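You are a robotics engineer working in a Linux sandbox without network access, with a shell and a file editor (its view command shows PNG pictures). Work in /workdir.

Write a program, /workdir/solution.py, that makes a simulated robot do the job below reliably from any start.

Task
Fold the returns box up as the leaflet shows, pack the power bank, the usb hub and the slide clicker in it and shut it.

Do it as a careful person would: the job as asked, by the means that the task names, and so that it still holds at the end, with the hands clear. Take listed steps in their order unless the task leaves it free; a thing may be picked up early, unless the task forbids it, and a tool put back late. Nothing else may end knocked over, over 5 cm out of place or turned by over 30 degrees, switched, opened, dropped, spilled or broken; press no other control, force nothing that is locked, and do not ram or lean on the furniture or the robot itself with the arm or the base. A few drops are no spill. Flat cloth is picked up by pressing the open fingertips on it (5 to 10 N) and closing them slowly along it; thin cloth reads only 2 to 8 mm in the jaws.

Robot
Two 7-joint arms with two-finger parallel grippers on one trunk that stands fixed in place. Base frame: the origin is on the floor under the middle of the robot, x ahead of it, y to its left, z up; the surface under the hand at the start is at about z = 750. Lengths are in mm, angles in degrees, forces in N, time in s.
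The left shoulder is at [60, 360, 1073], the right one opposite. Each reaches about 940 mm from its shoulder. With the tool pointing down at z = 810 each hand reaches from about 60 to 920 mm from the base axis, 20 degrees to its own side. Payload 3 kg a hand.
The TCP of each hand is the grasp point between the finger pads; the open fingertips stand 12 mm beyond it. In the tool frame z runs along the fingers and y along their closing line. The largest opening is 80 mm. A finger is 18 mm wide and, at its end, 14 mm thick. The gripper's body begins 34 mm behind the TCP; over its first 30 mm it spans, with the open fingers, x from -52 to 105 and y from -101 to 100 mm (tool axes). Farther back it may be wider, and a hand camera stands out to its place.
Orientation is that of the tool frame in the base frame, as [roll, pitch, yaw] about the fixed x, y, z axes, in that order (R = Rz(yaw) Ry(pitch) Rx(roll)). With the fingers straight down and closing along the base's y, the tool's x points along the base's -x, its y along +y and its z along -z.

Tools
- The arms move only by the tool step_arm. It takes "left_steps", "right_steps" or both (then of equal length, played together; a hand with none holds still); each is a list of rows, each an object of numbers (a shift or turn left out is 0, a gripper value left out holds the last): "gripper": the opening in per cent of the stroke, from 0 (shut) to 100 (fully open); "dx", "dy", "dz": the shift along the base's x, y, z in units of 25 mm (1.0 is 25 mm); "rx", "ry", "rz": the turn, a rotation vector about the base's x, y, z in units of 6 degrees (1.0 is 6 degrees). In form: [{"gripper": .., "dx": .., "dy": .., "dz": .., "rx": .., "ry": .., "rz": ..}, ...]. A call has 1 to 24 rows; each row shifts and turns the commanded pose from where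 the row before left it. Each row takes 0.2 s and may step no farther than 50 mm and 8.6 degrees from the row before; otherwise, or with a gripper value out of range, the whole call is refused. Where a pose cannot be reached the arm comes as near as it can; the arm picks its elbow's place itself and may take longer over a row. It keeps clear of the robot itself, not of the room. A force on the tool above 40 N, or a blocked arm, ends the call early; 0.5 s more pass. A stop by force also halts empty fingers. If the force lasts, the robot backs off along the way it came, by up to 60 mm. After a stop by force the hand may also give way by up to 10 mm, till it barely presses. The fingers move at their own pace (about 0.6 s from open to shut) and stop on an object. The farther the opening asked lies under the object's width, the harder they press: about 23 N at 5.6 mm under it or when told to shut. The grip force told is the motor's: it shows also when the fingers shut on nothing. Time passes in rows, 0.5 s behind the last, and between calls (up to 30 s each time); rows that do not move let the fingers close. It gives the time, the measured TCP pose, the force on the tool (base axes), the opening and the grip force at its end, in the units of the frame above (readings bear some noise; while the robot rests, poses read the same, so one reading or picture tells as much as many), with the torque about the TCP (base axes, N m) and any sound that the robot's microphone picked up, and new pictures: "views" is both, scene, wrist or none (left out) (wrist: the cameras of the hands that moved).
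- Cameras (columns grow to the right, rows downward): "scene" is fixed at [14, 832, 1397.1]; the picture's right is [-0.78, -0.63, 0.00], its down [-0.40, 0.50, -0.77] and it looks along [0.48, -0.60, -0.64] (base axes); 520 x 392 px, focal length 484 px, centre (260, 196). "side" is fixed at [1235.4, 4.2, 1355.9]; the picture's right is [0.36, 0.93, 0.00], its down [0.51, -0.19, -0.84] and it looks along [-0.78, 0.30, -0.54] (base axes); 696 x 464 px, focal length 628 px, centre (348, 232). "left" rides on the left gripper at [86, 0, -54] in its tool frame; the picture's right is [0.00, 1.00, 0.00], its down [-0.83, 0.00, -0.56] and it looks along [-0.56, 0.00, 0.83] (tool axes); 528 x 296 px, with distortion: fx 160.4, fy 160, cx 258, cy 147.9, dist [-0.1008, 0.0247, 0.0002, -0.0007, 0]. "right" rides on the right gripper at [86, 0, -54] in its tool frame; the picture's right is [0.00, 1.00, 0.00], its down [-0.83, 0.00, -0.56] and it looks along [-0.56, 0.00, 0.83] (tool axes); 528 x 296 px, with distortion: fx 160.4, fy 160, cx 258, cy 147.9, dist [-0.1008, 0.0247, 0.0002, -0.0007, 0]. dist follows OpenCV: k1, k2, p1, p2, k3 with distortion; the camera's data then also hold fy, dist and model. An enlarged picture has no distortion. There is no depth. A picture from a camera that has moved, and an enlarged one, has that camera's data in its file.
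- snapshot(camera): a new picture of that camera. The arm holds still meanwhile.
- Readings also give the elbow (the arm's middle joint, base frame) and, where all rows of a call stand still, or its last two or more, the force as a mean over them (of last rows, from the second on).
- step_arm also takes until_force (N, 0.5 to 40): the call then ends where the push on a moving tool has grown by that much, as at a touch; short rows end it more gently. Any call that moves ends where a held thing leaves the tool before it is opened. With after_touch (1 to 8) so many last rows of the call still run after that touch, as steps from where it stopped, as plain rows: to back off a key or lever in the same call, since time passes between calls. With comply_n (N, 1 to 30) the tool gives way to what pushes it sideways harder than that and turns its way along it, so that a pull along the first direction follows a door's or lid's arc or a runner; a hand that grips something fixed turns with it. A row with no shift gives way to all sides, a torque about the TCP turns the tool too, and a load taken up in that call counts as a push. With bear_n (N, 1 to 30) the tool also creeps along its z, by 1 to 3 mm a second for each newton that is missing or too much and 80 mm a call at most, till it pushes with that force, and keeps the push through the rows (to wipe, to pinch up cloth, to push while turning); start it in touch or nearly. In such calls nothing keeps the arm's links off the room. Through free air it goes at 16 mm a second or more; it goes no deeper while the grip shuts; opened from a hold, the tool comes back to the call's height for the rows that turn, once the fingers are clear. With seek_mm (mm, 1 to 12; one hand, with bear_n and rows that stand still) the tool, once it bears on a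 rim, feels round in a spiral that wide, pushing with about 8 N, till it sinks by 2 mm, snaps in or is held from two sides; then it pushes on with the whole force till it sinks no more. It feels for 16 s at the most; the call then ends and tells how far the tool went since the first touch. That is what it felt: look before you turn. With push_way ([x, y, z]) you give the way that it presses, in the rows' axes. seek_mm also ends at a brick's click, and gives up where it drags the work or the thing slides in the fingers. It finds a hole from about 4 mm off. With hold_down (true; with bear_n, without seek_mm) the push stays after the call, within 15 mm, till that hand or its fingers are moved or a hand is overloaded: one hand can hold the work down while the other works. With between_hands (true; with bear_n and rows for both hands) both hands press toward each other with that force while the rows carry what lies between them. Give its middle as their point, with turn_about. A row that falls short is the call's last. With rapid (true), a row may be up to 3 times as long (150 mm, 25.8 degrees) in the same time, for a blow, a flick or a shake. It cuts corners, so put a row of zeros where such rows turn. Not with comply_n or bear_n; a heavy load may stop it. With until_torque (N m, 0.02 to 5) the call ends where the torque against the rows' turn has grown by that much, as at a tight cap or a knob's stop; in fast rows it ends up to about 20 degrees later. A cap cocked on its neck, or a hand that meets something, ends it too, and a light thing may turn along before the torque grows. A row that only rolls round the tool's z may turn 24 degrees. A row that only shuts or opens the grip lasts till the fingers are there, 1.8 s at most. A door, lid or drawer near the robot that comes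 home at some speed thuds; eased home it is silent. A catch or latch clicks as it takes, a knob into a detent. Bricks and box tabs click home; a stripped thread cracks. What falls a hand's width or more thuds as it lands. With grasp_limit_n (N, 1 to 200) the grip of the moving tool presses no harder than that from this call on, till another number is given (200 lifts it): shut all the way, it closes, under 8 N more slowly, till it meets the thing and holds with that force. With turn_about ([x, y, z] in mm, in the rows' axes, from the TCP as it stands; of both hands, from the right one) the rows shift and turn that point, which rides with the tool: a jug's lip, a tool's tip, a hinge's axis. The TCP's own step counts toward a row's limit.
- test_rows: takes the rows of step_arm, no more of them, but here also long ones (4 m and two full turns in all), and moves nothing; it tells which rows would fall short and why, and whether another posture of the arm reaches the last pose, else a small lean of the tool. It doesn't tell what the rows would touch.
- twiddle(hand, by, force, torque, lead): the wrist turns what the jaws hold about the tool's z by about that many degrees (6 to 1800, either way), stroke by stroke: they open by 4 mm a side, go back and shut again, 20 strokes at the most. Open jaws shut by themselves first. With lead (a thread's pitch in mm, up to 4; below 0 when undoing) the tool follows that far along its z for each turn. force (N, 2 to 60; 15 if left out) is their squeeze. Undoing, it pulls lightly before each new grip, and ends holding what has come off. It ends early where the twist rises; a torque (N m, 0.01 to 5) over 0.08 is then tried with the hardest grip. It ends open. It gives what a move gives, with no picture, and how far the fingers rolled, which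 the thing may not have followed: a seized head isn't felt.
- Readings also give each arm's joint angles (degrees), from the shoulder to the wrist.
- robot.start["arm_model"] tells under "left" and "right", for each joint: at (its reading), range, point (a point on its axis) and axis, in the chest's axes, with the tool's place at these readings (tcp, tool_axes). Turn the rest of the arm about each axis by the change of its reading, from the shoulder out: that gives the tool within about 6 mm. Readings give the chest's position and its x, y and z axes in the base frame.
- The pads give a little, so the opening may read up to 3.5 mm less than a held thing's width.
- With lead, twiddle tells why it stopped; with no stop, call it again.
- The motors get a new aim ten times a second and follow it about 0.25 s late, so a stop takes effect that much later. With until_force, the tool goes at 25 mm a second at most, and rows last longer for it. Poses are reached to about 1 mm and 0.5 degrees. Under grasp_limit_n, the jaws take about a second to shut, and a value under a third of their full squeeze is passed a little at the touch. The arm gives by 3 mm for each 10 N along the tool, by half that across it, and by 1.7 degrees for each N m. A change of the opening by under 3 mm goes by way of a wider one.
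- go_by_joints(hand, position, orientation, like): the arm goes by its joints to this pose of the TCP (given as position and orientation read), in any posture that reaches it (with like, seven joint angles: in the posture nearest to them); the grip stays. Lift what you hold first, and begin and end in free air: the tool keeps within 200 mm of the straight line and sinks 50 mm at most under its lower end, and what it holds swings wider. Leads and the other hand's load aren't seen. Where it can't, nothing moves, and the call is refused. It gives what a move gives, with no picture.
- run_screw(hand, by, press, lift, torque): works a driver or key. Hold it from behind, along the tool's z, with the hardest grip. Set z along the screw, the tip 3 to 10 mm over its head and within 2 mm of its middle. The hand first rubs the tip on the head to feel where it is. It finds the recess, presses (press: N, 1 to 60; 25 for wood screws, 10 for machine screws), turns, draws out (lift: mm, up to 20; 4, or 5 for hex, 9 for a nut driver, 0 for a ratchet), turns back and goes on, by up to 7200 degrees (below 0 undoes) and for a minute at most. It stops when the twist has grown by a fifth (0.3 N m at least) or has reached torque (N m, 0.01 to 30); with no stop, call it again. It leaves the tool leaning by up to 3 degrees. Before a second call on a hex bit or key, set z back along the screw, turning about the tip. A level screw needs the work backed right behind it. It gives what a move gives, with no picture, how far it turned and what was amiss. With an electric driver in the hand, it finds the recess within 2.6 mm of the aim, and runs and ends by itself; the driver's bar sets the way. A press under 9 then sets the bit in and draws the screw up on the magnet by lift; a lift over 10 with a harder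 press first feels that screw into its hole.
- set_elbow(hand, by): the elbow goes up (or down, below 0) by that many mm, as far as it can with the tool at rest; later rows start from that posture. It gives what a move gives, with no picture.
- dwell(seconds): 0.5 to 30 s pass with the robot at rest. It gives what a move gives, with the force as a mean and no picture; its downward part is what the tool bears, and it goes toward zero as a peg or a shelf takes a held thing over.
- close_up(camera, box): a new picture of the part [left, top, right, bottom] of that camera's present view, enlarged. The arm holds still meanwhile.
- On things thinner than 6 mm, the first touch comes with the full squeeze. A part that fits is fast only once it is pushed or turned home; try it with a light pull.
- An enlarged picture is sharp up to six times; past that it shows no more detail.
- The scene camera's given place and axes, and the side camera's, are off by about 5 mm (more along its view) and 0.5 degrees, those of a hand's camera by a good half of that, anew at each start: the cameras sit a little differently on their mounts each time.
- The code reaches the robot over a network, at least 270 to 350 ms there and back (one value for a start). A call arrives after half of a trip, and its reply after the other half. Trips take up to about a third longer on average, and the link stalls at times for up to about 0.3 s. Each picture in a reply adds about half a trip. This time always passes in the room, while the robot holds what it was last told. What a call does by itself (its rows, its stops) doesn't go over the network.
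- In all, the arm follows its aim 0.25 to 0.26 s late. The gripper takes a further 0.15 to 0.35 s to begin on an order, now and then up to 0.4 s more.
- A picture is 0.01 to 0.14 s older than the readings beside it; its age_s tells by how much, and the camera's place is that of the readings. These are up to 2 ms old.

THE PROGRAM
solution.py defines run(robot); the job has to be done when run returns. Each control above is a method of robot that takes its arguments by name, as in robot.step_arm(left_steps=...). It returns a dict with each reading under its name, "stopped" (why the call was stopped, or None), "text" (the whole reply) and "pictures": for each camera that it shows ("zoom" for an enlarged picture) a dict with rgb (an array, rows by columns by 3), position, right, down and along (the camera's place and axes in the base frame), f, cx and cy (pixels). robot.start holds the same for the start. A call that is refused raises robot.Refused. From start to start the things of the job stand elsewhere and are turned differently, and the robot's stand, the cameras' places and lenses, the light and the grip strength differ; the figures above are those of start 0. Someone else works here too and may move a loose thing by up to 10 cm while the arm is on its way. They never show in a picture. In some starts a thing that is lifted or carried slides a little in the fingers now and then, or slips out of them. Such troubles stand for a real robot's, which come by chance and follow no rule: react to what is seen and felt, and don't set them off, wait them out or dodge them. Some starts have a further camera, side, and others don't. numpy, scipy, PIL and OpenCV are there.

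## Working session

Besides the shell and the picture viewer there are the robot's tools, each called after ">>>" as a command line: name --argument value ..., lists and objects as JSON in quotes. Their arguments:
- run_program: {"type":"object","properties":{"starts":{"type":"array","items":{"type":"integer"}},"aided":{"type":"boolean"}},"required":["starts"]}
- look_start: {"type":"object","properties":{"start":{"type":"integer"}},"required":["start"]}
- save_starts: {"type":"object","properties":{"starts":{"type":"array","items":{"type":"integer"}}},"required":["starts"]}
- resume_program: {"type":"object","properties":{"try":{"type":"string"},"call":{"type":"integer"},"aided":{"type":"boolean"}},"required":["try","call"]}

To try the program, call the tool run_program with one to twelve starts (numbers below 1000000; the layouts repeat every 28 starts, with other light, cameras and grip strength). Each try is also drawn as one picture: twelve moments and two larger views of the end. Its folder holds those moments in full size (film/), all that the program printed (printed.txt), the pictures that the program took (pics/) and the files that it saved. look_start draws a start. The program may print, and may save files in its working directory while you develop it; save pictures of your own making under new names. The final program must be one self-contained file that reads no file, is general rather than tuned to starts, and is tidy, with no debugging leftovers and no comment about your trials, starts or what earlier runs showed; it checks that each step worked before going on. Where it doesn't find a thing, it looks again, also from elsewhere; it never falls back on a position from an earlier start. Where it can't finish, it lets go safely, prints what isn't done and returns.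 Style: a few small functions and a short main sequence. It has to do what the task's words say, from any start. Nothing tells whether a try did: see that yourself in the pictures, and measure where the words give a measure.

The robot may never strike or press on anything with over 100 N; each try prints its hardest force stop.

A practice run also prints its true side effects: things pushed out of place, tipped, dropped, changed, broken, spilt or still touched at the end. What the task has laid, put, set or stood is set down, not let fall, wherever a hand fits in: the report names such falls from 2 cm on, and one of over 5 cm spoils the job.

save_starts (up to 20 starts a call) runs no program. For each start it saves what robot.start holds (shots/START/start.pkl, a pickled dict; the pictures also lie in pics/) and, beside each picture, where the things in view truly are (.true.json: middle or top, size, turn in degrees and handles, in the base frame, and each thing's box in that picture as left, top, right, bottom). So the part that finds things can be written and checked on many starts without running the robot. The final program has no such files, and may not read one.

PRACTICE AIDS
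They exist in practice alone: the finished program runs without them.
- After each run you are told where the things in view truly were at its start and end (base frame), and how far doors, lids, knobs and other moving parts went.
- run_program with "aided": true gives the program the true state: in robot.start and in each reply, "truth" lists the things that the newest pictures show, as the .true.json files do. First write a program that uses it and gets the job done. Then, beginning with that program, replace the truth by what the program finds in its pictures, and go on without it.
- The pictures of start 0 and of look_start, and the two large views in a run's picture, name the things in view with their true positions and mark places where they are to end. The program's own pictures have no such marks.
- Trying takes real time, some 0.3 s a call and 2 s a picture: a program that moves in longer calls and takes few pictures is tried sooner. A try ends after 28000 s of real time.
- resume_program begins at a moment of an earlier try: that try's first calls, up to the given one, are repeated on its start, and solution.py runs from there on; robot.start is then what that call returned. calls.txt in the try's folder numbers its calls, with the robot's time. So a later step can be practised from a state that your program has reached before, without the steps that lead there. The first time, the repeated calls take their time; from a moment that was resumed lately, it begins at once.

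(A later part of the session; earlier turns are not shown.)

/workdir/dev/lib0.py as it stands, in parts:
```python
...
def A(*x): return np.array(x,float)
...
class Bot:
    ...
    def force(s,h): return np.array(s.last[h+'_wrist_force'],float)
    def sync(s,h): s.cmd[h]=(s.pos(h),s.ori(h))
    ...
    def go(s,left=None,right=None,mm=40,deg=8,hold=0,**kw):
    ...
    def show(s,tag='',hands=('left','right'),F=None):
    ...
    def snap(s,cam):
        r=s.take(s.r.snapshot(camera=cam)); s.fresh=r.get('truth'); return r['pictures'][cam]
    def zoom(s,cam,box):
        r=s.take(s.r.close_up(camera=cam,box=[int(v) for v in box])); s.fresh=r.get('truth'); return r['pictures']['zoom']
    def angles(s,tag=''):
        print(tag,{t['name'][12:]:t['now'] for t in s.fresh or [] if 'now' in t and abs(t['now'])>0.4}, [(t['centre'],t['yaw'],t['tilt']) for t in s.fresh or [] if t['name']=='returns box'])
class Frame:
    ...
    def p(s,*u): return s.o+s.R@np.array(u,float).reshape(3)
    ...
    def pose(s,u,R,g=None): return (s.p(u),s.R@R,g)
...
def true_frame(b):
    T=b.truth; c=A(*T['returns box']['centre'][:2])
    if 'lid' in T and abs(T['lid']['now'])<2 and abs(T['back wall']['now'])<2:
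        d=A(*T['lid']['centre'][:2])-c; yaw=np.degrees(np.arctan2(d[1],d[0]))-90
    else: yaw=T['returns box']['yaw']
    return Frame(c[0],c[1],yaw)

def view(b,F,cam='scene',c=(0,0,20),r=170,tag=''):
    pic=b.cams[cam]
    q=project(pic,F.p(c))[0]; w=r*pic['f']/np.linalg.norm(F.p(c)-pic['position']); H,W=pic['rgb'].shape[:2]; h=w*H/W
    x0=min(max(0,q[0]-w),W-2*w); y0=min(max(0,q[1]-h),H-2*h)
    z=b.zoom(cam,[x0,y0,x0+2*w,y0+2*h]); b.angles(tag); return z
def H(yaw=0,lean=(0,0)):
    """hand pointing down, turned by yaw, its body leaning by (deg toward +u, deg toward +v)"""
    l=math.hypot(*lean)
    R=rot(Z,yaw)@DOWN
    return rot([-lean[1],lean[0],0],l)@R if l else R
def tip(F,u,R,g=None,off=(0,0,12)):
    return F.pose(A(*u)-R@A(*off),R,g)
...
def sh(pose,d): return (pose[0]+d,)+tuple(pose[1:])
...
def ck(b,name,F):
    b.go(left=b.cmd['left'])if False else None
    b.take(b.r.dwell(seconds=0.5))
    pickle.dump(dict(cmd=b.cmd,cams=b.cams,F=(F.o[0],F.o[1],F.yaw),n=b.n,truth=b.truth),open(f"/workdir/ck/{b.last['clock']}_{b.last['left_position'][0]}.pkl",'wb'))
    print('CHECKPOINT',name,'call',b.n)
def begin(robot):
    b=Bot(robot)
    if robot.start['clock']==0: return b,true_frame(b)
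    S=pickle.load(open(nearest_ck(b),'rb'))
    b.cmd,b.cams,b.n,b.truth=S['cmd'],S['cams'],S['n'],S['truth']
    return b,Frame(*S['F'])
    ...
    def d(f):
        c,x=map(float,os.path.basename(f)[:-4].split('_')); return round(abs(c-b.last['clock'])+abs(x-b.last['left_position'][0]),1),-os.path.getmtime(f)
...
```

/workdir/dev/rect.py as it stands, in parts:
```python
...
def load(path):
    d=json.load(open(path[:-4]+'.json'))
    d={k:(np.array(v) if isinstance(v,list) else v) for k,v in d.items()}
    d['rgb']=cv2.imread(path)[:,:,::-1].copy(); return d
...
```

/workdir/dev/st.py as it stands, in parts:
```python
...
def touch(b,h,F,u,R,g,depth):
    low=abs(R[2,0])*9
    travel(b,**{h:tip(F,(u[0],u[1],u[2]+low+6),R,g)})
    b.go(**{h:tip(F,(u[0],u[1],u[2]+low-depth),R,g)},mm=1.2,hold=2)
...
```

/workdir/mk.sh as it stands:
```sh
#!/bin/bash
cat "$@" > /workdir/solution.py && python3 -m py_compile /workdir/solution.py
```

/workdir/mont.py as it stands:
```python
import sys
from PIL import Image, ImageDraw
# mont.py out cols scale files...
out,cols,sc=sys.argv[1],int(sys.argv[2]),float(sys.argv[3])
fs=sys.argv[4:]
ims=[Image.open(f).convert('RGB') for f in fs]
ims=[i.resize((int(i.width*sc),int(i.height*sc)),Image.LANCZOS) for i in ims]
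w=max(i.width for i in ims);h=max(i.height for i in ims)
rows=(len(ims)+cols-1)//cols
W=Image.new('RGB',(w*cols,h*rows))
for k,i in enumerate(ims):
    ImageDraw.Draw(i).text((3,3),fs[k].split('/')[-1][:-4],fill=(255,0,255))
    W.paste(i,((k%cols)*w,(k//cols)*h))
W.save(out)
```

View /workdir/v/a.png

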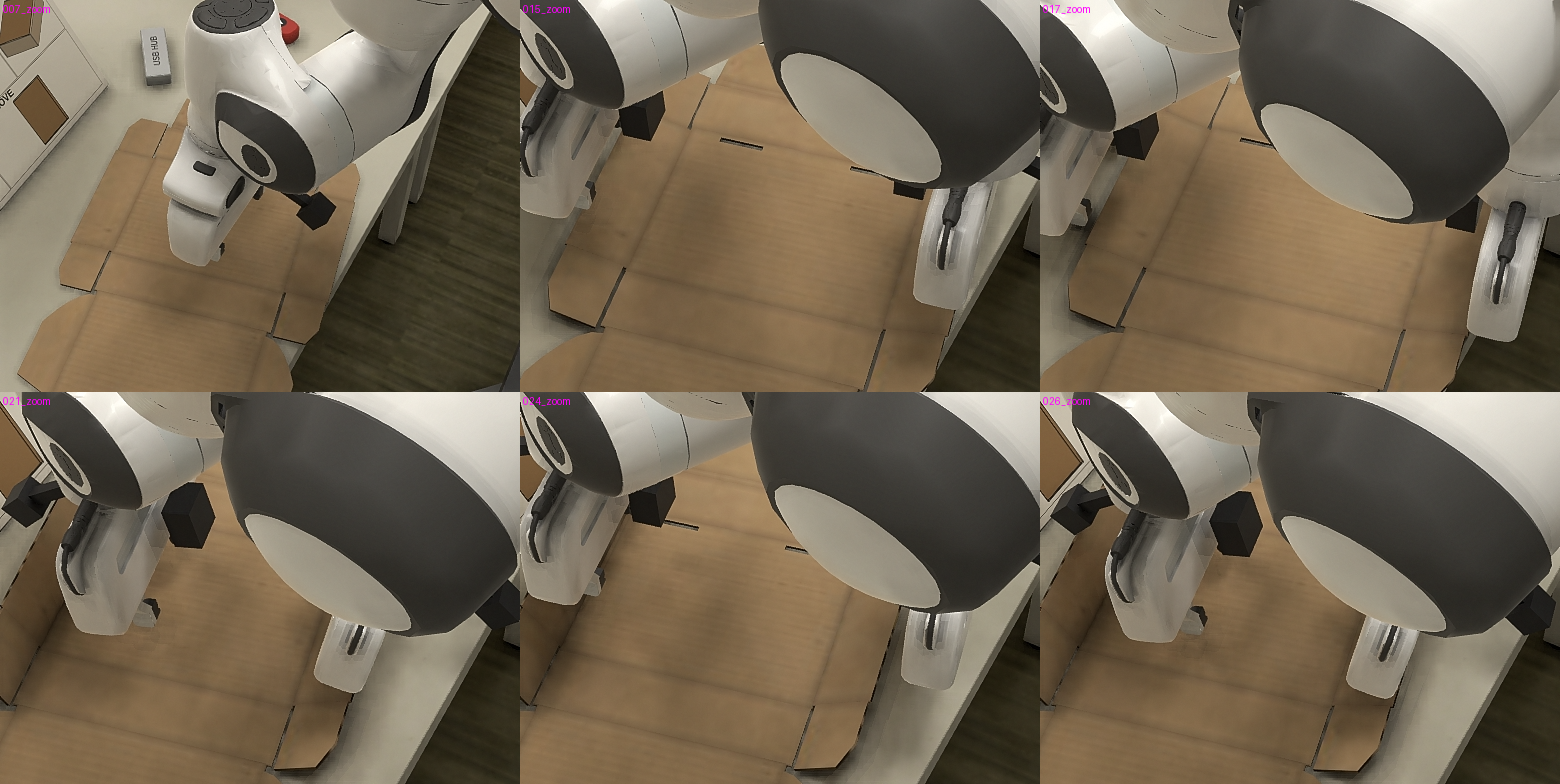

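```bash
cd /workdir; cat > dev/e6.py <<'E'
def run(robot):
    b,F=begin(robot)
    def trial(F,du,dv,dyaw,depth,mm,g=80,**kw):
        touch(b,'left',F,(0,60,3),H(0),g,depth); f0=b.force('left')
        G=Frame(F.o[0]+du,F.o[1]+dv,F.yaw+dyaw)
        n=max(np.linalg.norm(G.o-F.o)/mm,abs(dyaw)/(mm/3))
        way=[]
        for t in np.linspace(0,1,int(n)+2)[1:]:
            o=F.o+(G.o-F.o)*t; way.append(tip(Frame(o[0],o[1],F.yaw+dyaw*t),(0,60,3-depth),H(0)))
        b.go(left=way,hold=2,**kw); f1=b.force('left'); b.sync('left')
        b.go(left=sh(b.cmd['left'],60*Z)); b.snap('left'); N=true_frame(b)
        print('depth',depth,'mm',mm,kw,'asked',du,dv,dyaw,'got',N.p(0,60,0)-F.p(0,60,0),'of',G.p(0,60,0)-F.p(0,60,0),round(N.yaw-F.yaw,1),'f',f0,f1)
        return N
    F=trial(F,-40,0,0,2.5,2)
    F=trial(F,40,0,0,2.5,6)
    F=trial(F,-40,0,0,5,2)
    F=trial(F,40,0,0,5,6)
    F=trial(F,0,0,-15,5,2)
    F=trial(F,0,0,15,5,6)
    F=trial(F,-40,0,0,1,2)
    F=trial(F,40,0,0,2.5,6,bear_n=10)
    F=trial(F,0,-40,-15,2.5,3,bear_n=15)
    F=trial(F,0,40,15,8,6)
E
./mk.sh dev/lib0.py dev/st.py dev/e6.py
```

```text
(no output)
```

>>> run_program --starts '[11]' --aided true

```text
start 11: the program ran to its end; ended at 113 s after 51 calls; force stops 6, the hardest at 40 N; side effects: none; picture: runs/020_start11/film.png
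truly, at the start (base frame, mm): returns box middle [575.0, 242.0, 751.0], turned 15.0 degrees; power bank middle [444.0, -135.0, 760.0], turned 85.0 degrees; returns box inside top [575.0, 244.0, 753.0], turned 15.0 degrees; usb hub middle [739.0, -1.0, 759.0], turned -53.0 degrees; slide clicker middle [638.0, -137.0, 760.0], turned 76.0 degrees; returns box left side middle [453.0, 209.0, 751.0], turned to 0.0 degrees (shut 90.0, open 0.0); returns box left back ear middle [426.0, 307.0, 751.0], turned to 0.0 degrees (shut 90.0, open 0.0); returns box back wall middle [548.0, 341.0, 751.0], turned to -0.0 degrees (shut 90.0, open 0.0); returns box left front ear middle [480.0, 110.0, 751.0], turned to -0.0 degrees (shut 90.0, open 0.0); returns box front wall middle [602.0, 144.0, 751.0], turned to -0.0 degrees (shut 90.0, open 0.0); returns box left lid wing middle [409.0, 407.0, 751.0], turned to 0.0 degrees (shut 90.0, open 0.0); returns box wall top middle [610.0, 116.0, 751.0], turned to -0.0 degrees (shut 90.0, open 0.0); returns box lid middle [522.0, 434.0, 751.0], turned to 0.0 degrees (shut 90.0, open 0.0); returns box inner wall middle [617.0, 88.0, 751.0], turned to -0.0 degrees (shut 90.0, open 0.0); returns box right side middle [698.0, 276.0, 751.0], turned to 0.0 degrees (shut 90.0, open 0.0); returns box right back ear middle [671.0, 374.0, 751.0], turned to 0.0 degrees (shut 90.0, open 0.0)
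truly, at the end (base frame, mm): returns box middle [534.0, 216.0, 751.0], turned 11.0 degrees; power bank middle [444.0, -135.0, 760.0], turned 85.0 degrees; returns box inside top [534.0, 217.0, 753.0], turned 11.0 degrees; usb hub middle [739.0, -1.0, 759.0], turned -53.0 degrees; slide clicker middle [638.0, -137.0, 760.0], turned 76.0 degrees; returns box back wall middle [515.0, 316.0, 751.0], turned to 0.0 degrees (shut 90.0, open 0.0); returns box left back ear middle [390.0, 291.0, 752.0], turned to 0.3 degrees (shut 90.0, open 0.0); returns box right back ear middle [639.0, 340.0, 752.0], turned to 0.3 degrees (shut 90.0, open 0.0); returns box lid middle [496.0, 411.0, 751.0], turned to 0.0 degrees (shut 90.0, open 0.0); returns box left side middle [409.0, 191.0, 752.0], turned to 0.3 degrees (shut 90.0, open 0.0); returns box right side middle [659.0, 240.0, 752.0], turned to 0.2 degrees (shut 90.0, open 0.0); returns box front wall middle [554.0, 115.0, 752.0], turned to 0.0 degrees (shut 90.0, open 0.0); returns box left lid wing middle [381.0, 392.0, 752.0], turned to 0.1 degrees (shut 90.0, open 0.0); returns box right lid wing middle [610.0, 437.0, 752.0], turned to 0.4 degrees (shut 90.0, open 0.0); returns box wall top middle [559.0, 87.0, 752.0], turned to -0.0 degrees (shut 90.0, open 0.0); returns box left front ear middle [429.0, 91.0, 752.0], turned to -0.0 degrees (shut 90.0, open 0.0)
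truly, parts that move: returns box left side turns from 90 (shut) to 0 (open) degrees: 0 at the start, 0 to 0.3 on the way, 0.3 at the end; returns box left back ear turns from 90 (shut) to 0 (open) degrees: 0 at the start, 0 to 0.3 on the way, 0.3 at the end; returns box back wall turns from 90 (shut) to 0 (open) degrees: -0 at the start, -0 to -0 on the way, 0 at the end; returns box left front ear turns from 90 (shut) to 0 (open) degrees: -0 at the start, -0 to -0 on the way, -0 at the end; returns box front wall turns from 90 (shut) to 0 (open) degrees: -0 at the start, -0 to -0 on the way, 0 at the end; returns box left lid wing turns from 90 (shut) to 0 (open) degrees: 0 at the start, 0 to 0.1 on the way, 0.1 at the end; returns box wall top turns from 90 (shut) to 0 (open) degrees: -0 at the start, -0 to -0 on the way, -0 at the end; returns box lid turns from 90 (shut) to 0 (open) degrees: 0 at the start, 0 to 0 on the way, 0 at the end
depth 2.5 mm 2 {} asked -40 0 0 got [-28.9  -2.    0. ] of [-40.   0.   0.] -0.1 f [-2.6  0.7  8.3] [2.7 1.3 6.6]
STOPPED stopped in row 4 (left hand): the force on the tool passed its limit at 40 N (the readings are from after the stop); the commanded pose is now the measured one []
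depth 2.5 mm 6 {} asked 40 0 0 got [12.9 -0.   0. ] of [40.  0.  0.] 0.1 f [-5.6  3.4 15. ] [-0.6 -0.9  0.6]
depth 5 mm 2 {} asked -40 0 0 got [-33.  -2.   0.] of [-40.   0.   0.] 0.0 f [-3.8  0.5 12.7] [ 5.1  0.6 13.2]
STOPPED stopped in row 9 (left hand): the force on the tool passed its limit at 40 N (the readings are from after the stop); the commanded pose is now the measured one []
STOPPED stopped in row 3 (left hand): the force on the tool passed its limit at 40 N (the readings are from after the stop); the commanded pose is now the measured one []
depth 5 mm 6 {} asked 40 0 0 got [7. 0. 0.] of [40.  0.  0.] 0.0 f [-4.6  0.9 12.7] [-0.4  0.2  3. ]
depth 5 mm 2 {} asked 0 0 -15 got [10.9  1.9  0. ] of [15.5  2.2  0. ] -3.8 f [-5.1  0.6 13.4] [-3.  -0.7 12.6]
depth 5 mm 6 {} asked 0 0 15 got [-9.6 -4.9  0. ] of [-14.8  -5.1   0. ] 3.6 f [-9.4  1.9 25.5] [ 5.7  4.1 21.4]
STOPPED stopped in row 9 (left hand): the force on the tool passed its limit at 40 N (the readings are from after the stop); the commanded pose is now the measured one []
depth 1 mm 2 {} asked -40 0 0 got [-19.  -1.   0.] of [-40.   0.   0.] 0.0 f [-0.8 -0.2  2.4] [ 2.4 -0.2  6.1]
STOPPED stopped in row 4 (left hand): the force on the tool passed its limit at 40 N (the readings are from after the stop); the commanded pose is now the measured one []
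depth 2.5 mm 6 {'bear_n': 10} asked 40 0 0 got [10.4  0.1  0. ] of [40.  0.  0.] -0.4 f [-2.5 -1.4  9.3] [0.3 0.2 1.1]
depth 2.5 mm 3 {'bear_n': 15} asked 0 -40 -15 got [ 12.1 -20.9   0. ] of [ 15.5 -38.    0. ] -5.0 f [-2.9  0.7  8.2] [-4.   2.2 14.8]
STOPPED stopped in row 4 (left hand): the force on the tool passed its limit at 40 N (the readings are from after the stop); the commanded pose is now the measured one []
depth 8 mm 6 {} asked 0 40 15 got [0.7 3.8 0. ] of [-15.   35.3   0. ] 1.2 f [-12.2   2.   35.4] [ 0.5 -0.4  0.3]
```

```bash
cd /workdir; cat > dev/lay.py <<'E'
import json,glob,numpy as np,pickle
for s in range(28):
    T={}
    for f in glob.glob(f'shots/{s}/pics/*.true.json'):
        for t in json.load(open(f))['things']: T[t['name'].replace('returns box ','')]=t
    c=np.array(T['returns box']['centre'][:2]); d=np.array(T['lid']['centre'][:2])-c; yaw=np.degrees(np.arctan2(d[1],d[0]))-90
    u=np.array([np.cos(np.radians(yaw)),np.sin(np.radians(yaw))]); v=np.array([-u[1],u[0]])
    L,R=np.array([60,360]),np.array([60,-360])
    far=c+170*u; near=c-170*u
    it=[(np.round((np.array(T[n]['centre'][:2])-c)@np.column_stack([u,v])).astype(int).tolist()) if n in T else None for n in('power bank','usb hub','slide clicker')]
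    st=pickle.load(open(f'shots/{s}/start.pkl','rb'))
    print(s,c,round(yaw),'far',far.round(),'dL',round(np.linalg.norm(far-L)),'dR',round(np.linalg.norm(far-R)),'near',near.round(),'dL',round(np.linalg.norm(near-L)),'dR',round(np.linalg.norm(near-R)),'cR',round(np.linalg.norm(c-R)),it,list(st['pictures']))
E
python3 dev/lay.py
```

```text
0 [491. 329.] -21 far [649. 267.] dL 597 dR 860 near [333. 391.] dL 275 dR 799 cR 813 [[135, -298], [236, -135], [248, -253]] ['scene', 'right', 'left', 'side']
1 [649. 244.] -3 far [819. 236.] dL 769 dR 965 near [479. 252.] dL 433 dR 742 cR 844 [[-186, -334], [-50, -368], [77, -271]] ['scene', 'right', 'left', 'side']
2 [494. 263.] 41 far [623. 374.] dL 563 dR 925 near [365. 152.] dL 369 dR 596 cR 759 [[-182, -175], [-321, -313], [-67, -334]] ['scene', 'right', 'left', 'side']
3 [518. 137.] -8 far [686. 112.] dL 673 dR 784 near [350. 162.] dL 351 dR 597 cR 676 [[-145, -348], [13, -322], [-69, -383]] ['scene', 'right', 'left', 'side']
4 [618.  61.] 24 far [774. 129.] dL 750 dR 865 near [462.  -7.] dL 545 dR 535 cR 699 [[-237, -271], [-92, -267], [-1, -310]] ['scene', 'right', 'left', 'side']
5 [496. 156.] -24 far [652.  88.] dL 651 dR 742 near [340. 224.] dL 311 dR 648 cR 676 [[280, -141], [194, -195], [386, -238]] ['scene', 'right', 'left', 'side']
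6 [576. 181.] -21 far [735. 120.] dL 716 dR 828 near [417. 242.] dL 376 dR 700 cR 748 [[385, -250], [31, -287], [230, -268]] ['scene', 'right', 'left', 'side']
7 [705. 333.] -4 far [875. 320.] dL 815 dR 1061 near [535. 346.] dL 476 dR 851 cR 947 [[16, -284], [11, -441], [125, -423]] ['scene', 'right', 'left', 'side']
8 [704. 194.] -1 far [874. 191.] dL 831 dR 983 near [534. 197.] dL 501 dR 731 cR 850 [[-218, -315], [-95, -276], [99, -265]] ['scene', 'right', 'left', 'side']
9 [448. 176.] 25 far [603. 247.] dL 554 dR 814 near [293. 105.] dL 346 dR 520 cR 662 [[-202, -247], [-146, -367], [9, -306]] ['scene', 'right', 'left', 'side']
10 [512. 229.] -41 far [641. 118.] dL 629 dR 752 near [383. 340.] dL 324 dR 771 cR 742 [[94, -281], [211, -236], [285, -102]] ['scene', 'right', 'left', 'side']
11 [575. 242.] 15 far [739. 287.] dL 683 dR 938 near [411. 197.] dL 387 dR 658 cR 792 [[-227, -329], [93, -278], [-40, -382]] ['scene', 'right', 'left', 'side']
12 [679.  92.] -25 far [834.  21.] dL 844 dR 862 near [524. 163.] dL 505 dR 699 cR 766 [[-93, -340], [-2, -283], [157, -266]] ['scene', 'right', 'left', 'side']
13 [676.  99.] -15 far [841.  56.] dL 838 dR 885 near [511. 142.] dL 501 dR 675 cR 768 [[24, -454], [-27, -333], [149, -454]] ['scene', 'right', 'left', 'side']
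14 [505. 108.] 11 far [672. 141.] dL 650 dR 791 near [338.  75.] dL 399 dR 516 cR 646 [[-100, -240], [8, -261], [-13, -416]] ['scene', 'right', 'left', 'side']
15 [534. 132.] 2 far [704. 139.] dL 681 dR 814 near [364. 125.] dL 384 dR 573 cR 683 [[-149, -182], [15, -308], [159, -262]] ['scene', 'right', 'left', 'side']
16 [601. 120.] 29 far [749. 203.] dL 707 dR 890 near [453.  37.] dL 508 dR 558 cR 723 [[-204, -182], [-80, -261], [19, -278]] ['scene', 'right', 'left', 'side']
17 [621. 165.] 25 far [776. 236.] dL 726 dR 931 near [466.  94.] dL 486 dR 609 cR 768 [[149, -313], [-302, -293], [-126, -267]] ['scene', 'right', 'left', 'side']
18 [527. 183.] 20 far [687. 241.] dL 638 dR 868 near [367. 125.] dL 387 dR 574 cR 716 [[-244, -416], [-204, -119], [-5, -291]] ['scene', 'right', 'left', 'side']
19 [464. 112.] 10 far [631. 143.] dL 611 dR 761 near [297.  81.] dL 366 dR 501 cR 621 [[-64, -301], [249, -281], [49, -205]] ['scene', 'right', 'left', 'side']
20 [553.  96.] -22 far [711.  32.] dL 728 dR 760 near [395. 160.] dL 391 dR 619 cR 672 [[21, -263], [150, -205], [217, -307]] ['scene', 'right', 'left', 'side']
21 [572.  77.] -30 far [720.  -7.] dL 755 dR 748 near [424. 161.] dL 415 dR 635 cR 673 [[61, -263], [203, 24], [140, -255]] ['scene', 'right', 'left', 'side']
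22 [627. 332.] -19 far [788. 277.] dL 733 dR 968 near [466. 387.] dL 407 dR 850 cR 895 [[-49, -431], [164, -201], [79, -343]] ['scene', 'right', 'left', 'side']
23 [585. 135.] 11 far [752. 168.] dL 718 dR 870 near [418. 102.] dL 442 dR 584 cR 722 [[-155, -337], [-14, -282], [175, -292]] ['scene', 'right', 'left', 'side']
24 [517. 209.] -1 far [687. 205.] dL 646 dR 844 near [347. 213.] dL 322 dR 641 cR 730 [[-56, -269], [229, -322], [45, -383]] ['scene', 'right', 'left', 'side']
25 [696. 160.] -4 far [866. 149.] dL 833 dR 953 near [526. 171.] dL 503 dR 707 cR 822 [[-179, -328], [-78, -273], [89, -268]] ['scene', 'right', 'left', 'side']
26 [570. 178.] 9 far [738. 204.] dL 696 dR 882 near [402. 152.] dL 401 dR 615 cR 741 [[118, -396], [-84, -446], [-56, -268]] ['scene', 'right', 'left', 'side']
27 [568. 173.] 18 far [729. 227.] dL 682 dR 890 near [407. 119.] dL 422 dR 592 cR 736 [[-122, -230], [193, -269], [25, -290]] ['scene', 'right', 'left', 'side']
```

```bash
cd /workdir
cat > dev/st.py <<'E'
# ---- stages (dev) ----
def yaw_of(h,R):
    zt=R[:,2]; ax=np.cross(zt,-Z); n=np.linalg.norm(ax)
    U=Rot.from_rotvec(ax/n*math.asin(min(1,n))).as_matrix()@R if n>1e-6 else R
    y=math.degrees(math.atan2(-U[1,0],-U[0,0]))
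    lo=-260 if h=='left' else -100
    return (y-lo)%360+lo
def travel(b,zsafe=110,**to):
    ways={}
    for h,t in to.items():
        p,R=b.cmd[h]; z=max(750+zsafe+12,0)
        a=A(p[0],p[1],max(p[2],z)); c=A(t[0][0],t[0][1],max(t[0][2],z))
        y0,y1=yaw_of(h,R),yaw_of(h,t[1]); g=t[2] if len(t)>2 else None
        ways[h]=[(a,R),((a+c)/2,H((y0+y1)/2),g),(c,t[1],g),t]
    return b.go(**ways,mm=35,hold=1)
def touch(b,h,F,u,R,g,depth):
    low=abs(R[2,0])*9
    travel(b,**{h:tip(F,(u[0],u[1],u[2]+low+6),R,g)})
    b.go(**{h:tip(F,(u[0],u[1],u[2]+low-depth),R,g)},mm=1.5,hold=2)
def cs(a): return math.cos(math.radians(a)),math.sin(math.radians(a))
def edge_pose(F,s,v,u,z,lean=0,g=None):
    return tip(F,(s*u,v,z),H(-180 if s>0 else 0,(s*lean,0)),g,off=(-9,0,12))
def pairs(b,F,v,L,**kw):
    return b.go(left=[edge_pose(F,1,v,*x) for x in L],right=[edge_pose(F,-1,v,*x) for x in L],**kw)
def lift_pair(b,F,v,hinge,L,g):
    E=hinge+L
    travel(b,left=edge_pose(F,1,v,E+8,8,g=g),right=edge_pose(F,-1,v,E+8,8,g=g))
    pairs(b,F,v,[(E+8,2),(E+4,1.2)],mm=1.5,hold=1); b.show('low',F=F)
    way=[(E-k,1.1) for k in(-2,0,2,4,5)]
    for a,i in((2,5),(4,5),(7,5),(10,5),(14,5),(18,4.5),(22,4),(26,4),(30,3.5),(35,3)):
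        c,s=cs(a); way.append((hinge+L*c-i,1.1+L*s))
    pairs(b,F,v,way,hold=2); b.show('first',F=F)
    pairs(b,F,v,[(E+8,way[-1][1])],mm=8)
def fold_flap(b,F,h,s,v,hinge,L,g,top,a0=12):
    P=lambda u,z,lean=0: edge_pose(F,s,v,u,z,lean,g)
    E=hinge+L; drop=1.5+L*cs(a0)[1]-3
    b.go(**{h:[P(E+8,8),P(E+6,3)]},mm=8)
    way=[P(E,3)]
    for a in np.arange(a0,91,4):
        c,sn=cs(a); way.append(P(hinge+L*c+1.5*sn-2*c,1.5+L*sn-drop))
    r=L-drop
    def out(a):
        c,sn=cs(a); return P(hinge+r*c+1.5*sn,1.5+r*sn-1.5*c,min(10,(a-90)*.3) if a>90 else 0)
    b.go(**{h:way},mm=6); b.show('90',F=F)
    b.go(**{h:[out(a) for a in np.linspace(95,top,12)]},hold=3); b.show(f'over{top}',F=F)
    b.go(**{h:[out(a) for a in np.linspace(top,90,9)]+[P(hinge+25,r)]},mm=8)
def home(b,*hands):
    travel(b,**{h:(A(400,430 if h=='left' else -250,950),H(-60 if h=='left' else 60)) for h in hands})
def look(b,F,tag=''):
    view(b,F,'side',r=260,c=(0,40,20),tag=tag)
def fold_ear(b,F,h,s,e,top=150):
    R=H(-90 if h=='left' else 90); z=30
    def P(a,g=80,r=38):
        c,sn=cs(a); w=1.5+7*abs(c)+9*abs(sn)
        u=101.6-r*sn+w*c; v=73.2+r*c+w*sn
        return tip(F,(s*(u+7+g/2),e*v,z),R,g)
    start=P(0); start=sh(start,F.R@A(s*14,0,0))
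    travel(b,zsafe=75,**{h:start})
    way=[P(a) for a in range(0,121,10)]
    l=45
    def Q(g): return tip(F,(s*(103.1-g/2),e*(73.2-l+9),z),R,g)
    ge=2+1.6+l*math.tan(math.radians(180-top))
    way+=[P(130,70),Q(56),Q(48),Q(40),Q(32),Q(ge)]
    b.go(**{h:way},hold=4); b.show('ear',[h],F=F); b.zoom(h,[130,60,400,210]); b.angles()
    b.go(**{h:[Q(40),Q(56),P(130,70),P(120),P(100),P(80),P(65)]},mm=12)
    b.go(**{h:sh(b.cmd[h],40*Z)},mm=12)
def grip_wall(b,F,h,s,v,lean=0,z=25):
    R=H(-90 if h=='left' else 90,(0,lean))
    travel(b,zsafe=80,**{h:tip(F,(s*101.6,v,z),R,44)})
    b.go(**{h:[tip(F,(s*101.6,v,z),R,g) for g in(30,20,10,0)]},hold=3); b.show('grip',[h],F=F)
E
cat > dev/e7.py <<'E'
def run(robot):
    b,F=begin(robot)
    lift_pair(b,F,0,101.6,51.4,70); look(b,F); F=true_frame(b)
    touch(b,'left',F,(70,0,3),H(-180),70,4)
    fold_flap(b,F,'right',-1,0,101.6,51.4,70,158); look(b,F)
    grip_wall(b,F,'right',-1,0) if False else None
    travel(b,zsafe=80,left=edge_pose(F,1,0,165,20,g=70))
    F=true_frame(b)
    grip_wall(b,F,'right',-1,0)
    fold_flap(b,F,'left',1,0,101.6,51.4,70,158); look(b,F)
    b.go(right=(*b.cmd['right'],40),hold=2)
    home(b,'left','right'); look(b,F); F=true_frame(b); print(F.o,F.yaw)
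    ck(b,'sides',F)
    touch(b,'left',F,(0,170,3),H(-90),80,4)
    for s in(1,-1):
        fold_ear(b,F,'right',s,-1); look(b,F)
    home(b,'left','right')
    touch(b,'right',F,(0,-155,3),H(90),80,4)
    for s in(1,-1):
        fold_ear(b,F,'left',s,1); look(b,F)
    home(b,'left','right');view(b,F,r=200);look(b,F)
    ck(b,'ears',F)
E
./mk.sh dev/lib0.py dev/st.py dev/e7.py
```

```text
(no output)
```

>>> run_program --starts '[3]' --aided true

```text
start 3: the program ran to its end; ended at 151 s after 58 calls; force stops 0; side effects: none; picture: runs/021_start3/film.png
truly, at the start (base frame, mm): returns box middle [518.0, 137.0, 751.0], turned -8.0 degrees; power bank middle [324.0, -186.0, 760.0], turned -174.0 degrees; returns box inside top [518.0, 139.0, 753.0], turned -8.0 degrees; usb hub middle [484.0, -183.0, 759.0], turned 43.0 degrees; slide clicker middle [394.0, -232.0, 760.0], turned -12.0 degrees; returns box back wall middle [533.0, 239.0, 751.0], turned to -0.0 degrees (shut 90.0, open 0.0); returns box right back ear middle [658.0, 220.0, 751.0], turned to 0.0 degrees (shut 90.0, open 0.0); returns box lid middle [547.0, 335.0, 751.0], turned to 0.0 degrees (shut 90.0, open 0.0); returns box right side middle [644.0, 119.0, 751.0], turned to 0.0 degrees (shut 90.0, open 0.0); returns box left back ear middle [407.0, 257.0, 751.0], turned to 0.0 degrees (shut 90.0, open 0.0); returns box right lid wing middle [663.0, 321.0, 751.0], turned to 0.0 degrees (shut 90.0, open 0.0); returns box inner wall middle [495.0, -20.0, 751.0], turned to -0.0 degrees (shut 90.0, open 0.0); returns box left side middle [392.0, 156.0, 751.0], turned to 0.0 degrees (shut 90.0, open 0.0); returns box left lid wing middle [432.0, 355.0, 751.0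], turned to 0.0 degrees (shut 90.0, open 0.0); returns box front wall middle [503.0, 36.0, 751.0], turned to -0.0 degrees (shut 90.0, open 0.0); leaflet middle [844.0, 226.0, 883.0], turned -109.0 degrees
truly, at the end (base frame, mm): returns box middle [519.0, 138.0, 752.0], turned -8.0 degrees; power bank middle [324.0, -186.0, 760.0], turned -174.0 degrees; returns box inside top [520.0, 139.0, 753.0], turned -8.0 degrees; usb hub middle [484.0, -183.0, 759.0], turned 43.0 degrees; slide clicker middle [394.0, -232.0, 760.0], turned -12.0 degrees; returns box left lid wing middle [432.0, 354.0, 752.0], turned to 0.0 degrees (shut 90.0, open 0.0); returns box lid flap middle [560.0, 427.0, 752.0], turned to 0.0 degrees (shut 90.0, open 0.0); returns box lid middle [547.0, 335.0, 751.0], turned to 0.0 degrees (shut 90.0, open 0.0); returns box left back ear middle [408.0, 256.0, 752.0], turned to -0.0 degrees (shut 90.0, open 0.0); returns box back wall middle [534.0, 239.0, 752.0], turned to 0.0 degrees (shut 90.0, open 0.0); returns box inner wall middle [497.0, -20.0, 752.0], turned to 0.2 degrees (shut 90.0, open 0.0); returns box wall top middle [501.0, 8.0, 752.0], turned to -0.2 degrees (shut 90.0, open 0.0); returns box left side middle [393.0, 155.0, 752.0], turned to 1.2 degrees (shut 90.0, open 0.0); returns box right lid wing middle [663.0, 322.0, 752.0], turned to 0.9 degrees (shut 90.0, open 0.0); returns box left front ear middle [379.0, 54.0, 752.0], turned to -0.0 degrees (shut 90.0, open 0.0); returns box front wall middle [505.0, 36.0, 752.0], turned to -0.0 degrees (shut 90.0, open 0.0)
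truly, parts that move: returns box back wall turns from 90 (shut) to 0 (open) degrees: -0 at the start, -0.1 to 1.2 on the way, 0 at the end; returns box right back ear turns from 90 (shut) to 0 (open) degrees: 0 at the start, 0 to 0 on the way, -0 at the end; returns box lid turns from 90 (shut) to 0 (open) degrees: 0 at the start, 0 to 0 on the way, 0 at the end; returns box right side turns from 90 (shut) to 0 (open) degrees: 0 at the start, 0 to 45 on the way, 19.2 at the end; returns box left back ear turns from 90 (shut) to 0 (open) degrees: 0 at the start, -0.1 to 0 on the way, -0 at the end; returns box right lid wing turns from 90 (shut) to 0 (open) degrees: 0 at the start, 0 to 1 on the way, 0.9 at the end; returns box inner wall turns from 90 (shut) to 0 (open) degrees: -0 at the start, -0 to 0.2 on the way, 0.2 at the end; returns box left side turns from 90 (shut) to 0 (open) degrees: 0 at the start, 0 to 10 on the way, 1.2 at the end
 1.0 degrees)']
over158 26.9 l p[71.8 -0.1 15.3] e[ 1.8 -0.1  4.3] f[ 2.  -0.2  4.9] o69.9 g0.0 | r p[-159.7    0.4   15.6] e[0. 0. 0.] f[-3.3 -0.8 -1.1] o70.3 g0.4 ['right hand out of reach, approached as far as the arm can: row 1 (row 1: the arm would meet the other arm; short by 33.0 mm and 1.0 degrees)']
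STOPPED None ['right hand out of reach, approached as far as the arm can: row 1 (row 1: the arm would meet the other arm; short by 7.0 mm and 1.0 degrees)']
 {'left side': 1.8, 'right side': 19.3, 'right lid wing': 1.0} [([523.0, 136.0, 751.0], -8.0, 0)]
STOPPED None ['right hand out of reach, approached as far as the arm can: row 15 (row 15: the arm would meet the other arm; short by 5.0 mm and 7.0 degrees)']
grip 39.0 r p[-101.3   -0.3   36.1] e[ 0.3 -0.3 -0.9] f[0.9 0.5 0.2] o0.0 g31.7 
90 46.1 l p[114.7   1.1  56.5] e[0.8 1.1 0.8] f[-0.2  0.2 -0.3] o69.9 g0.1 | r p[-101.2   -0.6   36.1] e[ 0.4 -0.6 -0.9] f[-1.4  0.1  0.4] o0.0 g31.6 
over158 50.3 l p[74.4 -0.  28.8] e[ 0.4 -0.  -0.2] f[ 0.5 -0.3  0.1] o69.9 g0.0 | r p[-101.2   -0.7   36.2] e[ 0.4 -0.7 -0.8] f[ 0.2 -0.6  0.2] o0.0 g31.1 
 {'left side': 1.3, 'right side': 19.2, 'right lid wing': 1.0} [([519.0, 137.0, 752.0], -8.0, 0)]
 {'left side': 1.3, 'right lid wing': 1.0} [([519.0, 137.0, 752.0], -8.0, 0)]
[519. 137. 750.] -8.04906170167449
CHECKPOINT sides call 25
ear 80.2 r p[ 88.  -36.5  42.6] e[-0.3  0.7  0.6] f[0.1 0.2 0.9] o29.7 g0.0 
 {'right side': 19.2, 'right lid wing': 1.0} [([519.0, 138.0, 752.0], -8.0, 0)]
 {'right lid wing': 1.0, 'right side': 19.2} [([519.0, 138.0, 752.0], -8.0, 0)]
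ear 96.0 r p[-87.4 -36.2  42. ] e[0.9 1.  0. ] f[-0.4 -0.4  0.3] o29.3 g0.1 
 {'left side': 1.2, 'right lid wing': 1.0} [([519.0, 138.0, 752.0], -8.0, 0)]
 {'right lid wing': 1.0, 'left side': 1.2} [([519.0, 137.0, 752.0], -8.0, 0)]
ear 122.2 l p[88.3 37.8 43. ] e[-0.   0.6  1. ] f[-0.   0.2 -0.5] o29.2 g0.0 
 {'right side': 19.2, 'right lid wing': 0.9, 'left side': 1.2} [([519.0, 138.0, 752.0], -8.0, 0)]
 {'right side': 19.2, 'right lid wing': 0.9, 'left side': 1.2} [([519.0, 138.0, 752.0], -8.0, 0)]
ear 138.6 l p[-88.1  38.2  43.6] e[0.2 1.  1.6] f[-0.4 -0.4  0.1] o29.6 g0.1 
 {'left side': 1.2, 'right side': 19.2} [([519.0, 138.0, 752.0], -8.0, 0)]
 {'left side': 1.2, 'right side': 19.2} [([519.0, 138.0, 752.0], -8.0, 0)]
 {'left side': 1.2, 'right lid wing': 0.9} [([519.0, 138.0, 752.0], -8.0, 0)]
 {'left side': 1.2, 'right lid wing': 0.9} [([519.0, 138.0, 752.0], -8.0, 0)]
CHECKPOINT ears call 58
```

```bash
cd /workdir; head -12 runs/021_start3/printed.txt | cut -c1-330; ls runs/021_start3/pics | head -20; python3 mont.py v/a.png 2 1 $(ls runs/021_start3/pics/*zoom.png | head -2)
```

```text
low 9.9 l p[165.6   1.   13.2] e[-0.4  1.   0. ] f[-0.8  0.4  0.9] o69.9 g0.1 | r p[-164.9   -0.3   12.7] e[ 1.1 -0.3 -0.5] f[-0.2  0.1  0.6] o70.2 g0.0 
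first 14.2 l p[154.1   1.5  46.8] e[4.4 1.5 4.2] f[9.  0.1 2.9] o69.9 g0.1 | r p[-153.5   -0.1   41.4] e[-3.8 -0.1 -1.2] f[-9.  -0.6 -0.7] o70.3 g0.0 
 {'right side': 19.3, 'left side': 0.7, 'right lid wing': 1.0} [([521.0, 136.0, 752.0], -8.0, 0)]
STOPPED None ['right hand out of reach, approached as far as the arm can: row 5 (row 5: the arm would meet the other arm; short by 4.0 mm and 0.0 degrees)']
90 25.8 l p[71.8 -0.1 15.3] e[ 1.8 -0.1  4.3] f[2.1 0.1 5.5] o69.9 g0.1 | r p[-159.8    0.3   15.6] e[0. 0. 0.] f[-3.2 -1.  -1.3] o70.3 g0.2 ['right hand out of reach, approached as far as the arm can: row 5 (row 5: the arm would meet the other arm; short by 4.0 mm and 0.0 degrees)']
STOPPED None ['right hand out of reach, approached as far as the arm can: row 1 (row 1: the arm would meet the other arm; short by 33.0 mm and 1.0 degrees)']
over158 26.9 l p[71.8 -0.1 15.3] e[ 1.8 -0.1  4.3] f[ 2.  -0.2  4.9] o69.9 g0.0 | r p[-159.7    0.4   15.6] e[0. 0. 0.] f[-3.3 -0.8 -1.1] o70.3 g0.4 ['right hand out of reach, approached as far as the arm can: row 1 (row 1: the arm would meet the other arm; short by 33.0 mm and 1.0 degrees)']
STOPPED None ['right hand out of reach, approached as far as the arm can: row 1 (row 1: the arm would meet the other arm; short by 7.0 mm and 1.0 degrees)']
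 {'left side': 1.8, 'right side': 19.3, 'right lid wing': 1.0} [([523.0, 136.0, 751.0], -8.0, 0)]
STOPPED None ['right hand out of reach, approached as far as the arm can: row 15 (row 15: the arm would meet the other arm; short by 5.0 mm and 7.0 degrees)']
grip 39.0 r p[-101.3   -0.3   36.1] e[ 0.3 -0.3 -0.9] f[0.9 0.5 0.2] o0.0 g31.7 
90 46.1 l p[114.7   1.1  56.5] e[0.8 1.1 0.8] f[-0.2  0.2 -0.3] o69.9 g0.1 | r p[-101.2   -0.6   36.1] e[ 0.4 -0.6 -0.9] f[-1.4  0.1  0.4] o0.0 g31.6 
000_left.json
000_left.png
000_right.json
000_right.png
000_scene.json
000_scene.png
000_side.json
000_side.png
008_zoom.json
008_zoom.png
017_zoom.json
017_zoom.png
029_zoom.json
029_zoom.png
033_zoom.json
033_zoom.png
041_zoom.json
041_zoom.png
045_zoom.json
045_zoom.png
```

View /workdir/v/a.png

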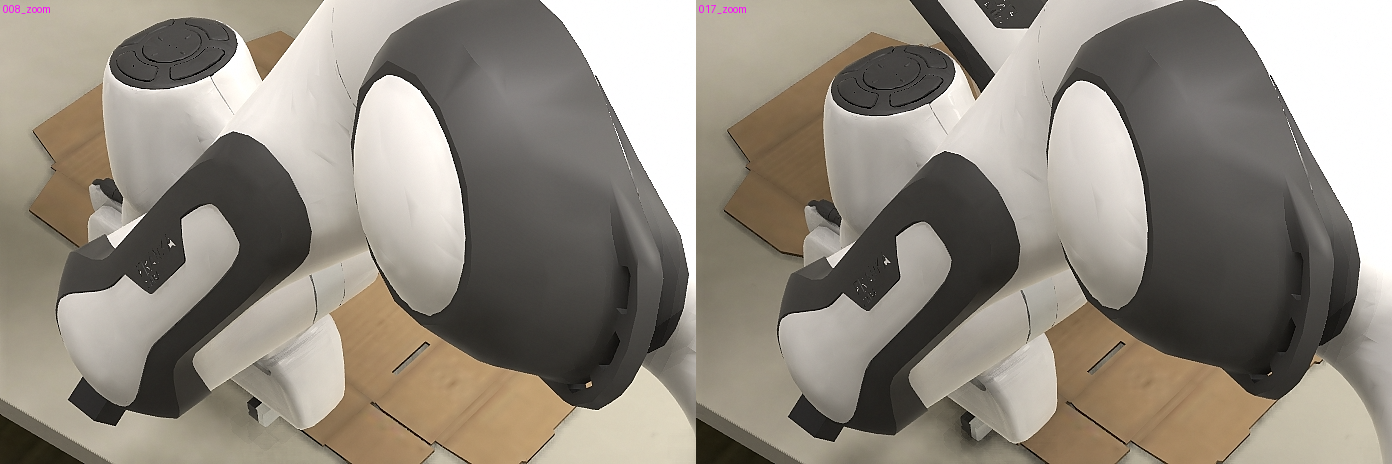

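```bash
cd /workdir; cat > dev/lay2.py <<'E'
import json,glob,numpy as np,pickle
for s in range(28):
    T={}
    for f in glob.glob(f'shots/{s}/pics/*.true.json'):
        for t in json.load(open(f))['things']: T[t['name'].replace('returns box ','')]=t
    c=np.array(T['returns box']['centre'][:2]); d=np.array(T['lid']['centre'][:2])-c; yaw=np.degrees(np.arctan2(d[1],d[0]))-90
    u=np.array([np.cos(np.radians(yaw)),np.sin(np.radians(yaw))]); v=np.array([-u[1],u[0]])
    l=T.get('leaflet')
    if l:
        a=np.radians(l['yaw']); e=np.array([np.cos(a),np.sin(a)]); n=np.array([-e[1],e[0]]); n*=np.sign(n[0])
        m=np.array(l['centre'][:2]); foot=m-n*l['size'][1]/2
        P=[np.round((foot+k*e*l['size'][0]/2-c)@np.column_stack([u,v])).astype(int).tolist() for k in(-1,1)]
        print(s,c,round(yaw),l['centre'],l['size'],l['yaw'],l['tilt'],P)
    else: print(s,c,round(yaw),list(k for k in T if 'leaf' in k))
E
python3 dev/lay2.py; python3 mont.py v/a.png 6 0.55 $(for s in 1 4 7 8 12 13 16 17 21 22 25 10; do echo shots/$s/pics/000_scene.png; done)
```

```text
0 [491. 329.] -21 []
1 [649. 244.] -3 []
2 [494. 263.] 41 []
3 [518. 137.] -8 [844.0, 226.0, 883.0] [420.0, 193.0, 265.0] -109.0 0 [[254, 360], [176, -53]]
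4 [618.  61.] 24 []
5 [496. 156.] -24 [849.0, 226.0, 883.0] [420.0, 193.0, 265.0] -106.0 0 [[171, 401], [228, -15]]
6 [576. 181.] -21 []
7 [705. 333.] -4 []
8 [704. 194.] -1 []
9 [448. 176.] 25 []
10 [512. 229.] -41 []
11 [575. 242.] 15 []
12 [679.  92.] -25 []
13 [676.  99.] -15 []
14 [505. 108.] 11 [941.0, 175.0, 883.0] [420.0, 193.0, 265.0] -97.0 0 [[415, 210], [283, -189]]
15 [534. 132.] 2 [814.0, 188.0, 883.0] [420.0, 193.0, 265.0] -95.0 0 [[213, 265], [160, -151]]
16 [601. 120.] 29 []
17 [621. 165.] 25 []
18 [527. 183.] 20 [833.0, 213.0, 883.0] [420.0, 193.0, 265.0] -81.0 0 [[243, 148], [163, -264]]
19 [464. 112.] 10 [885.0, 238.0, 883.0] [420.0, 193.0, 265.0] -87.0 0 [[368, 269], [314, -148]]
20 [553.  96.] -22 []
21 [572.  77.] -30 []
22 [627. 332.] -19 []
23 [585. 135.] 11 []
24 [517. 209.] -1 []
25 [696. 160.] -4 []
26 [570. 178.] 9 []
27 [568. 173.] 18 []
```

View /workdir/v/a.png

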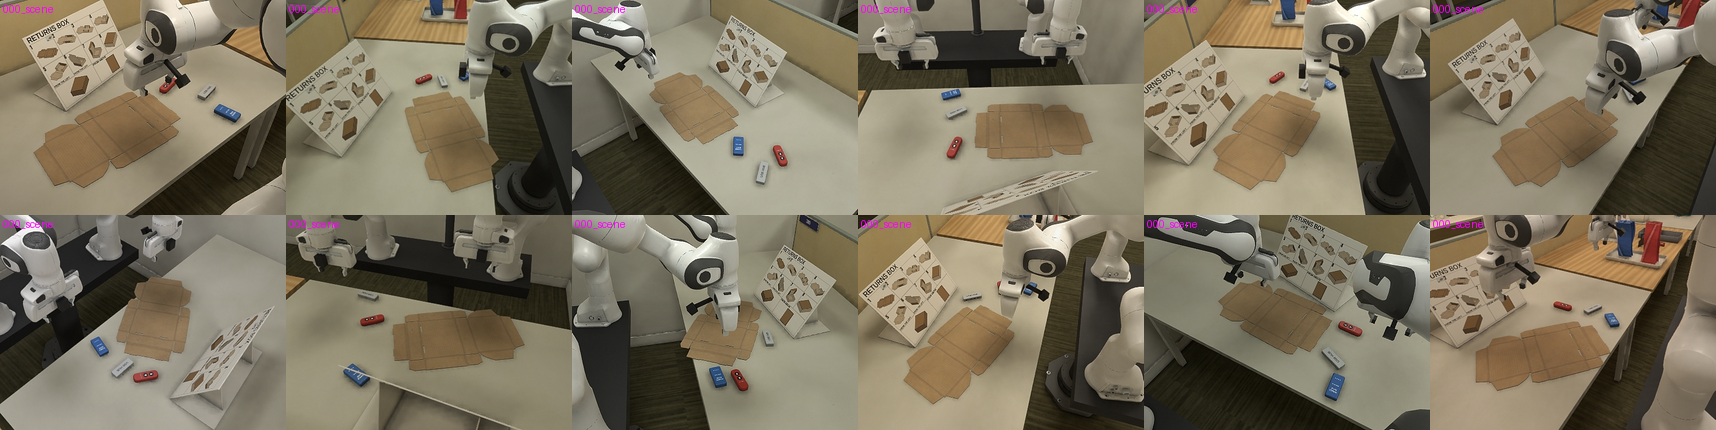

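```bash
cd /workdir; cat >> dev/st.py <<'E'
def hold(b,F,h,u,v,yaw,lean,depth=6):
    R=H(yaw,lean)
    C=np.array([[x,y,12.] for x in(-9,9) for y in(-14,14)])@R.T; c=C[np.argmin(C[:,2])]
    P=lambda z:F.pose(A(u,v,z)-c,R,0)
    travel(b,**{h:P(9)}); b.go(**{h:P(3-depth)},mm=1.5,hold=2); b.show('hold',[h],F=F)
def bite(b,F,h,s,v,hinge,L,g,yaw=None):
    P=lambda u,z: edge_pose(F,s,v,u,z,0,g)
    E=hinge+L
    travel(b,**{h:P(E+8,8)})
    b.go(**{h:[P(E+8,2),P(E+4,1.2)]},mm=1.5,hold=2); b.show('low',F=F)
    b.go(**{h:[P(E-k,1.1) for k in(-2,0,2,3.5)]},hold=2); b.show('bite',F=F)
    b.go(**{h:[P(E-3.5,3),P(E-3.7,6),P(E-4.2,10),P(E-5,14)]},hold=2); b.show('half',F=F)
    b.go(**{h:[P(E-6,18),P(E-7.5,22),P(E-9,26),P(E-10,28)]},hold=2); b.show('lift',F=F)
    b.go(**{h:P(E+8,24)},mm=8)
E
cat > dev/e7.py <<'E'
def run(robot):
    b,F=begin(robot)
    if F.yaw>5: w,o,sv='right','left',-1
    else: w,o,sv='left','right',1
    hold(b,F,o,45,-45*sv,-90 if o=='left' else 90,(12,-25*sv))
    bite(b,F,w,-1,20*sv,101.6,51.4,70); b.snap(w); b.angles(); F=true_frame(b)
    fold_flap(b,F,w,-1,20*sv,101.6,51.4,70,158); look(b,F)
    r=b.r.test_rows(left_steps=[dict(dx=1)],right_steps=[dict(dx=30)]); print(r)
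E
./mk.sh dev/lib0.py dev/st.py dev/e7.py
```

```text
(no output)
```

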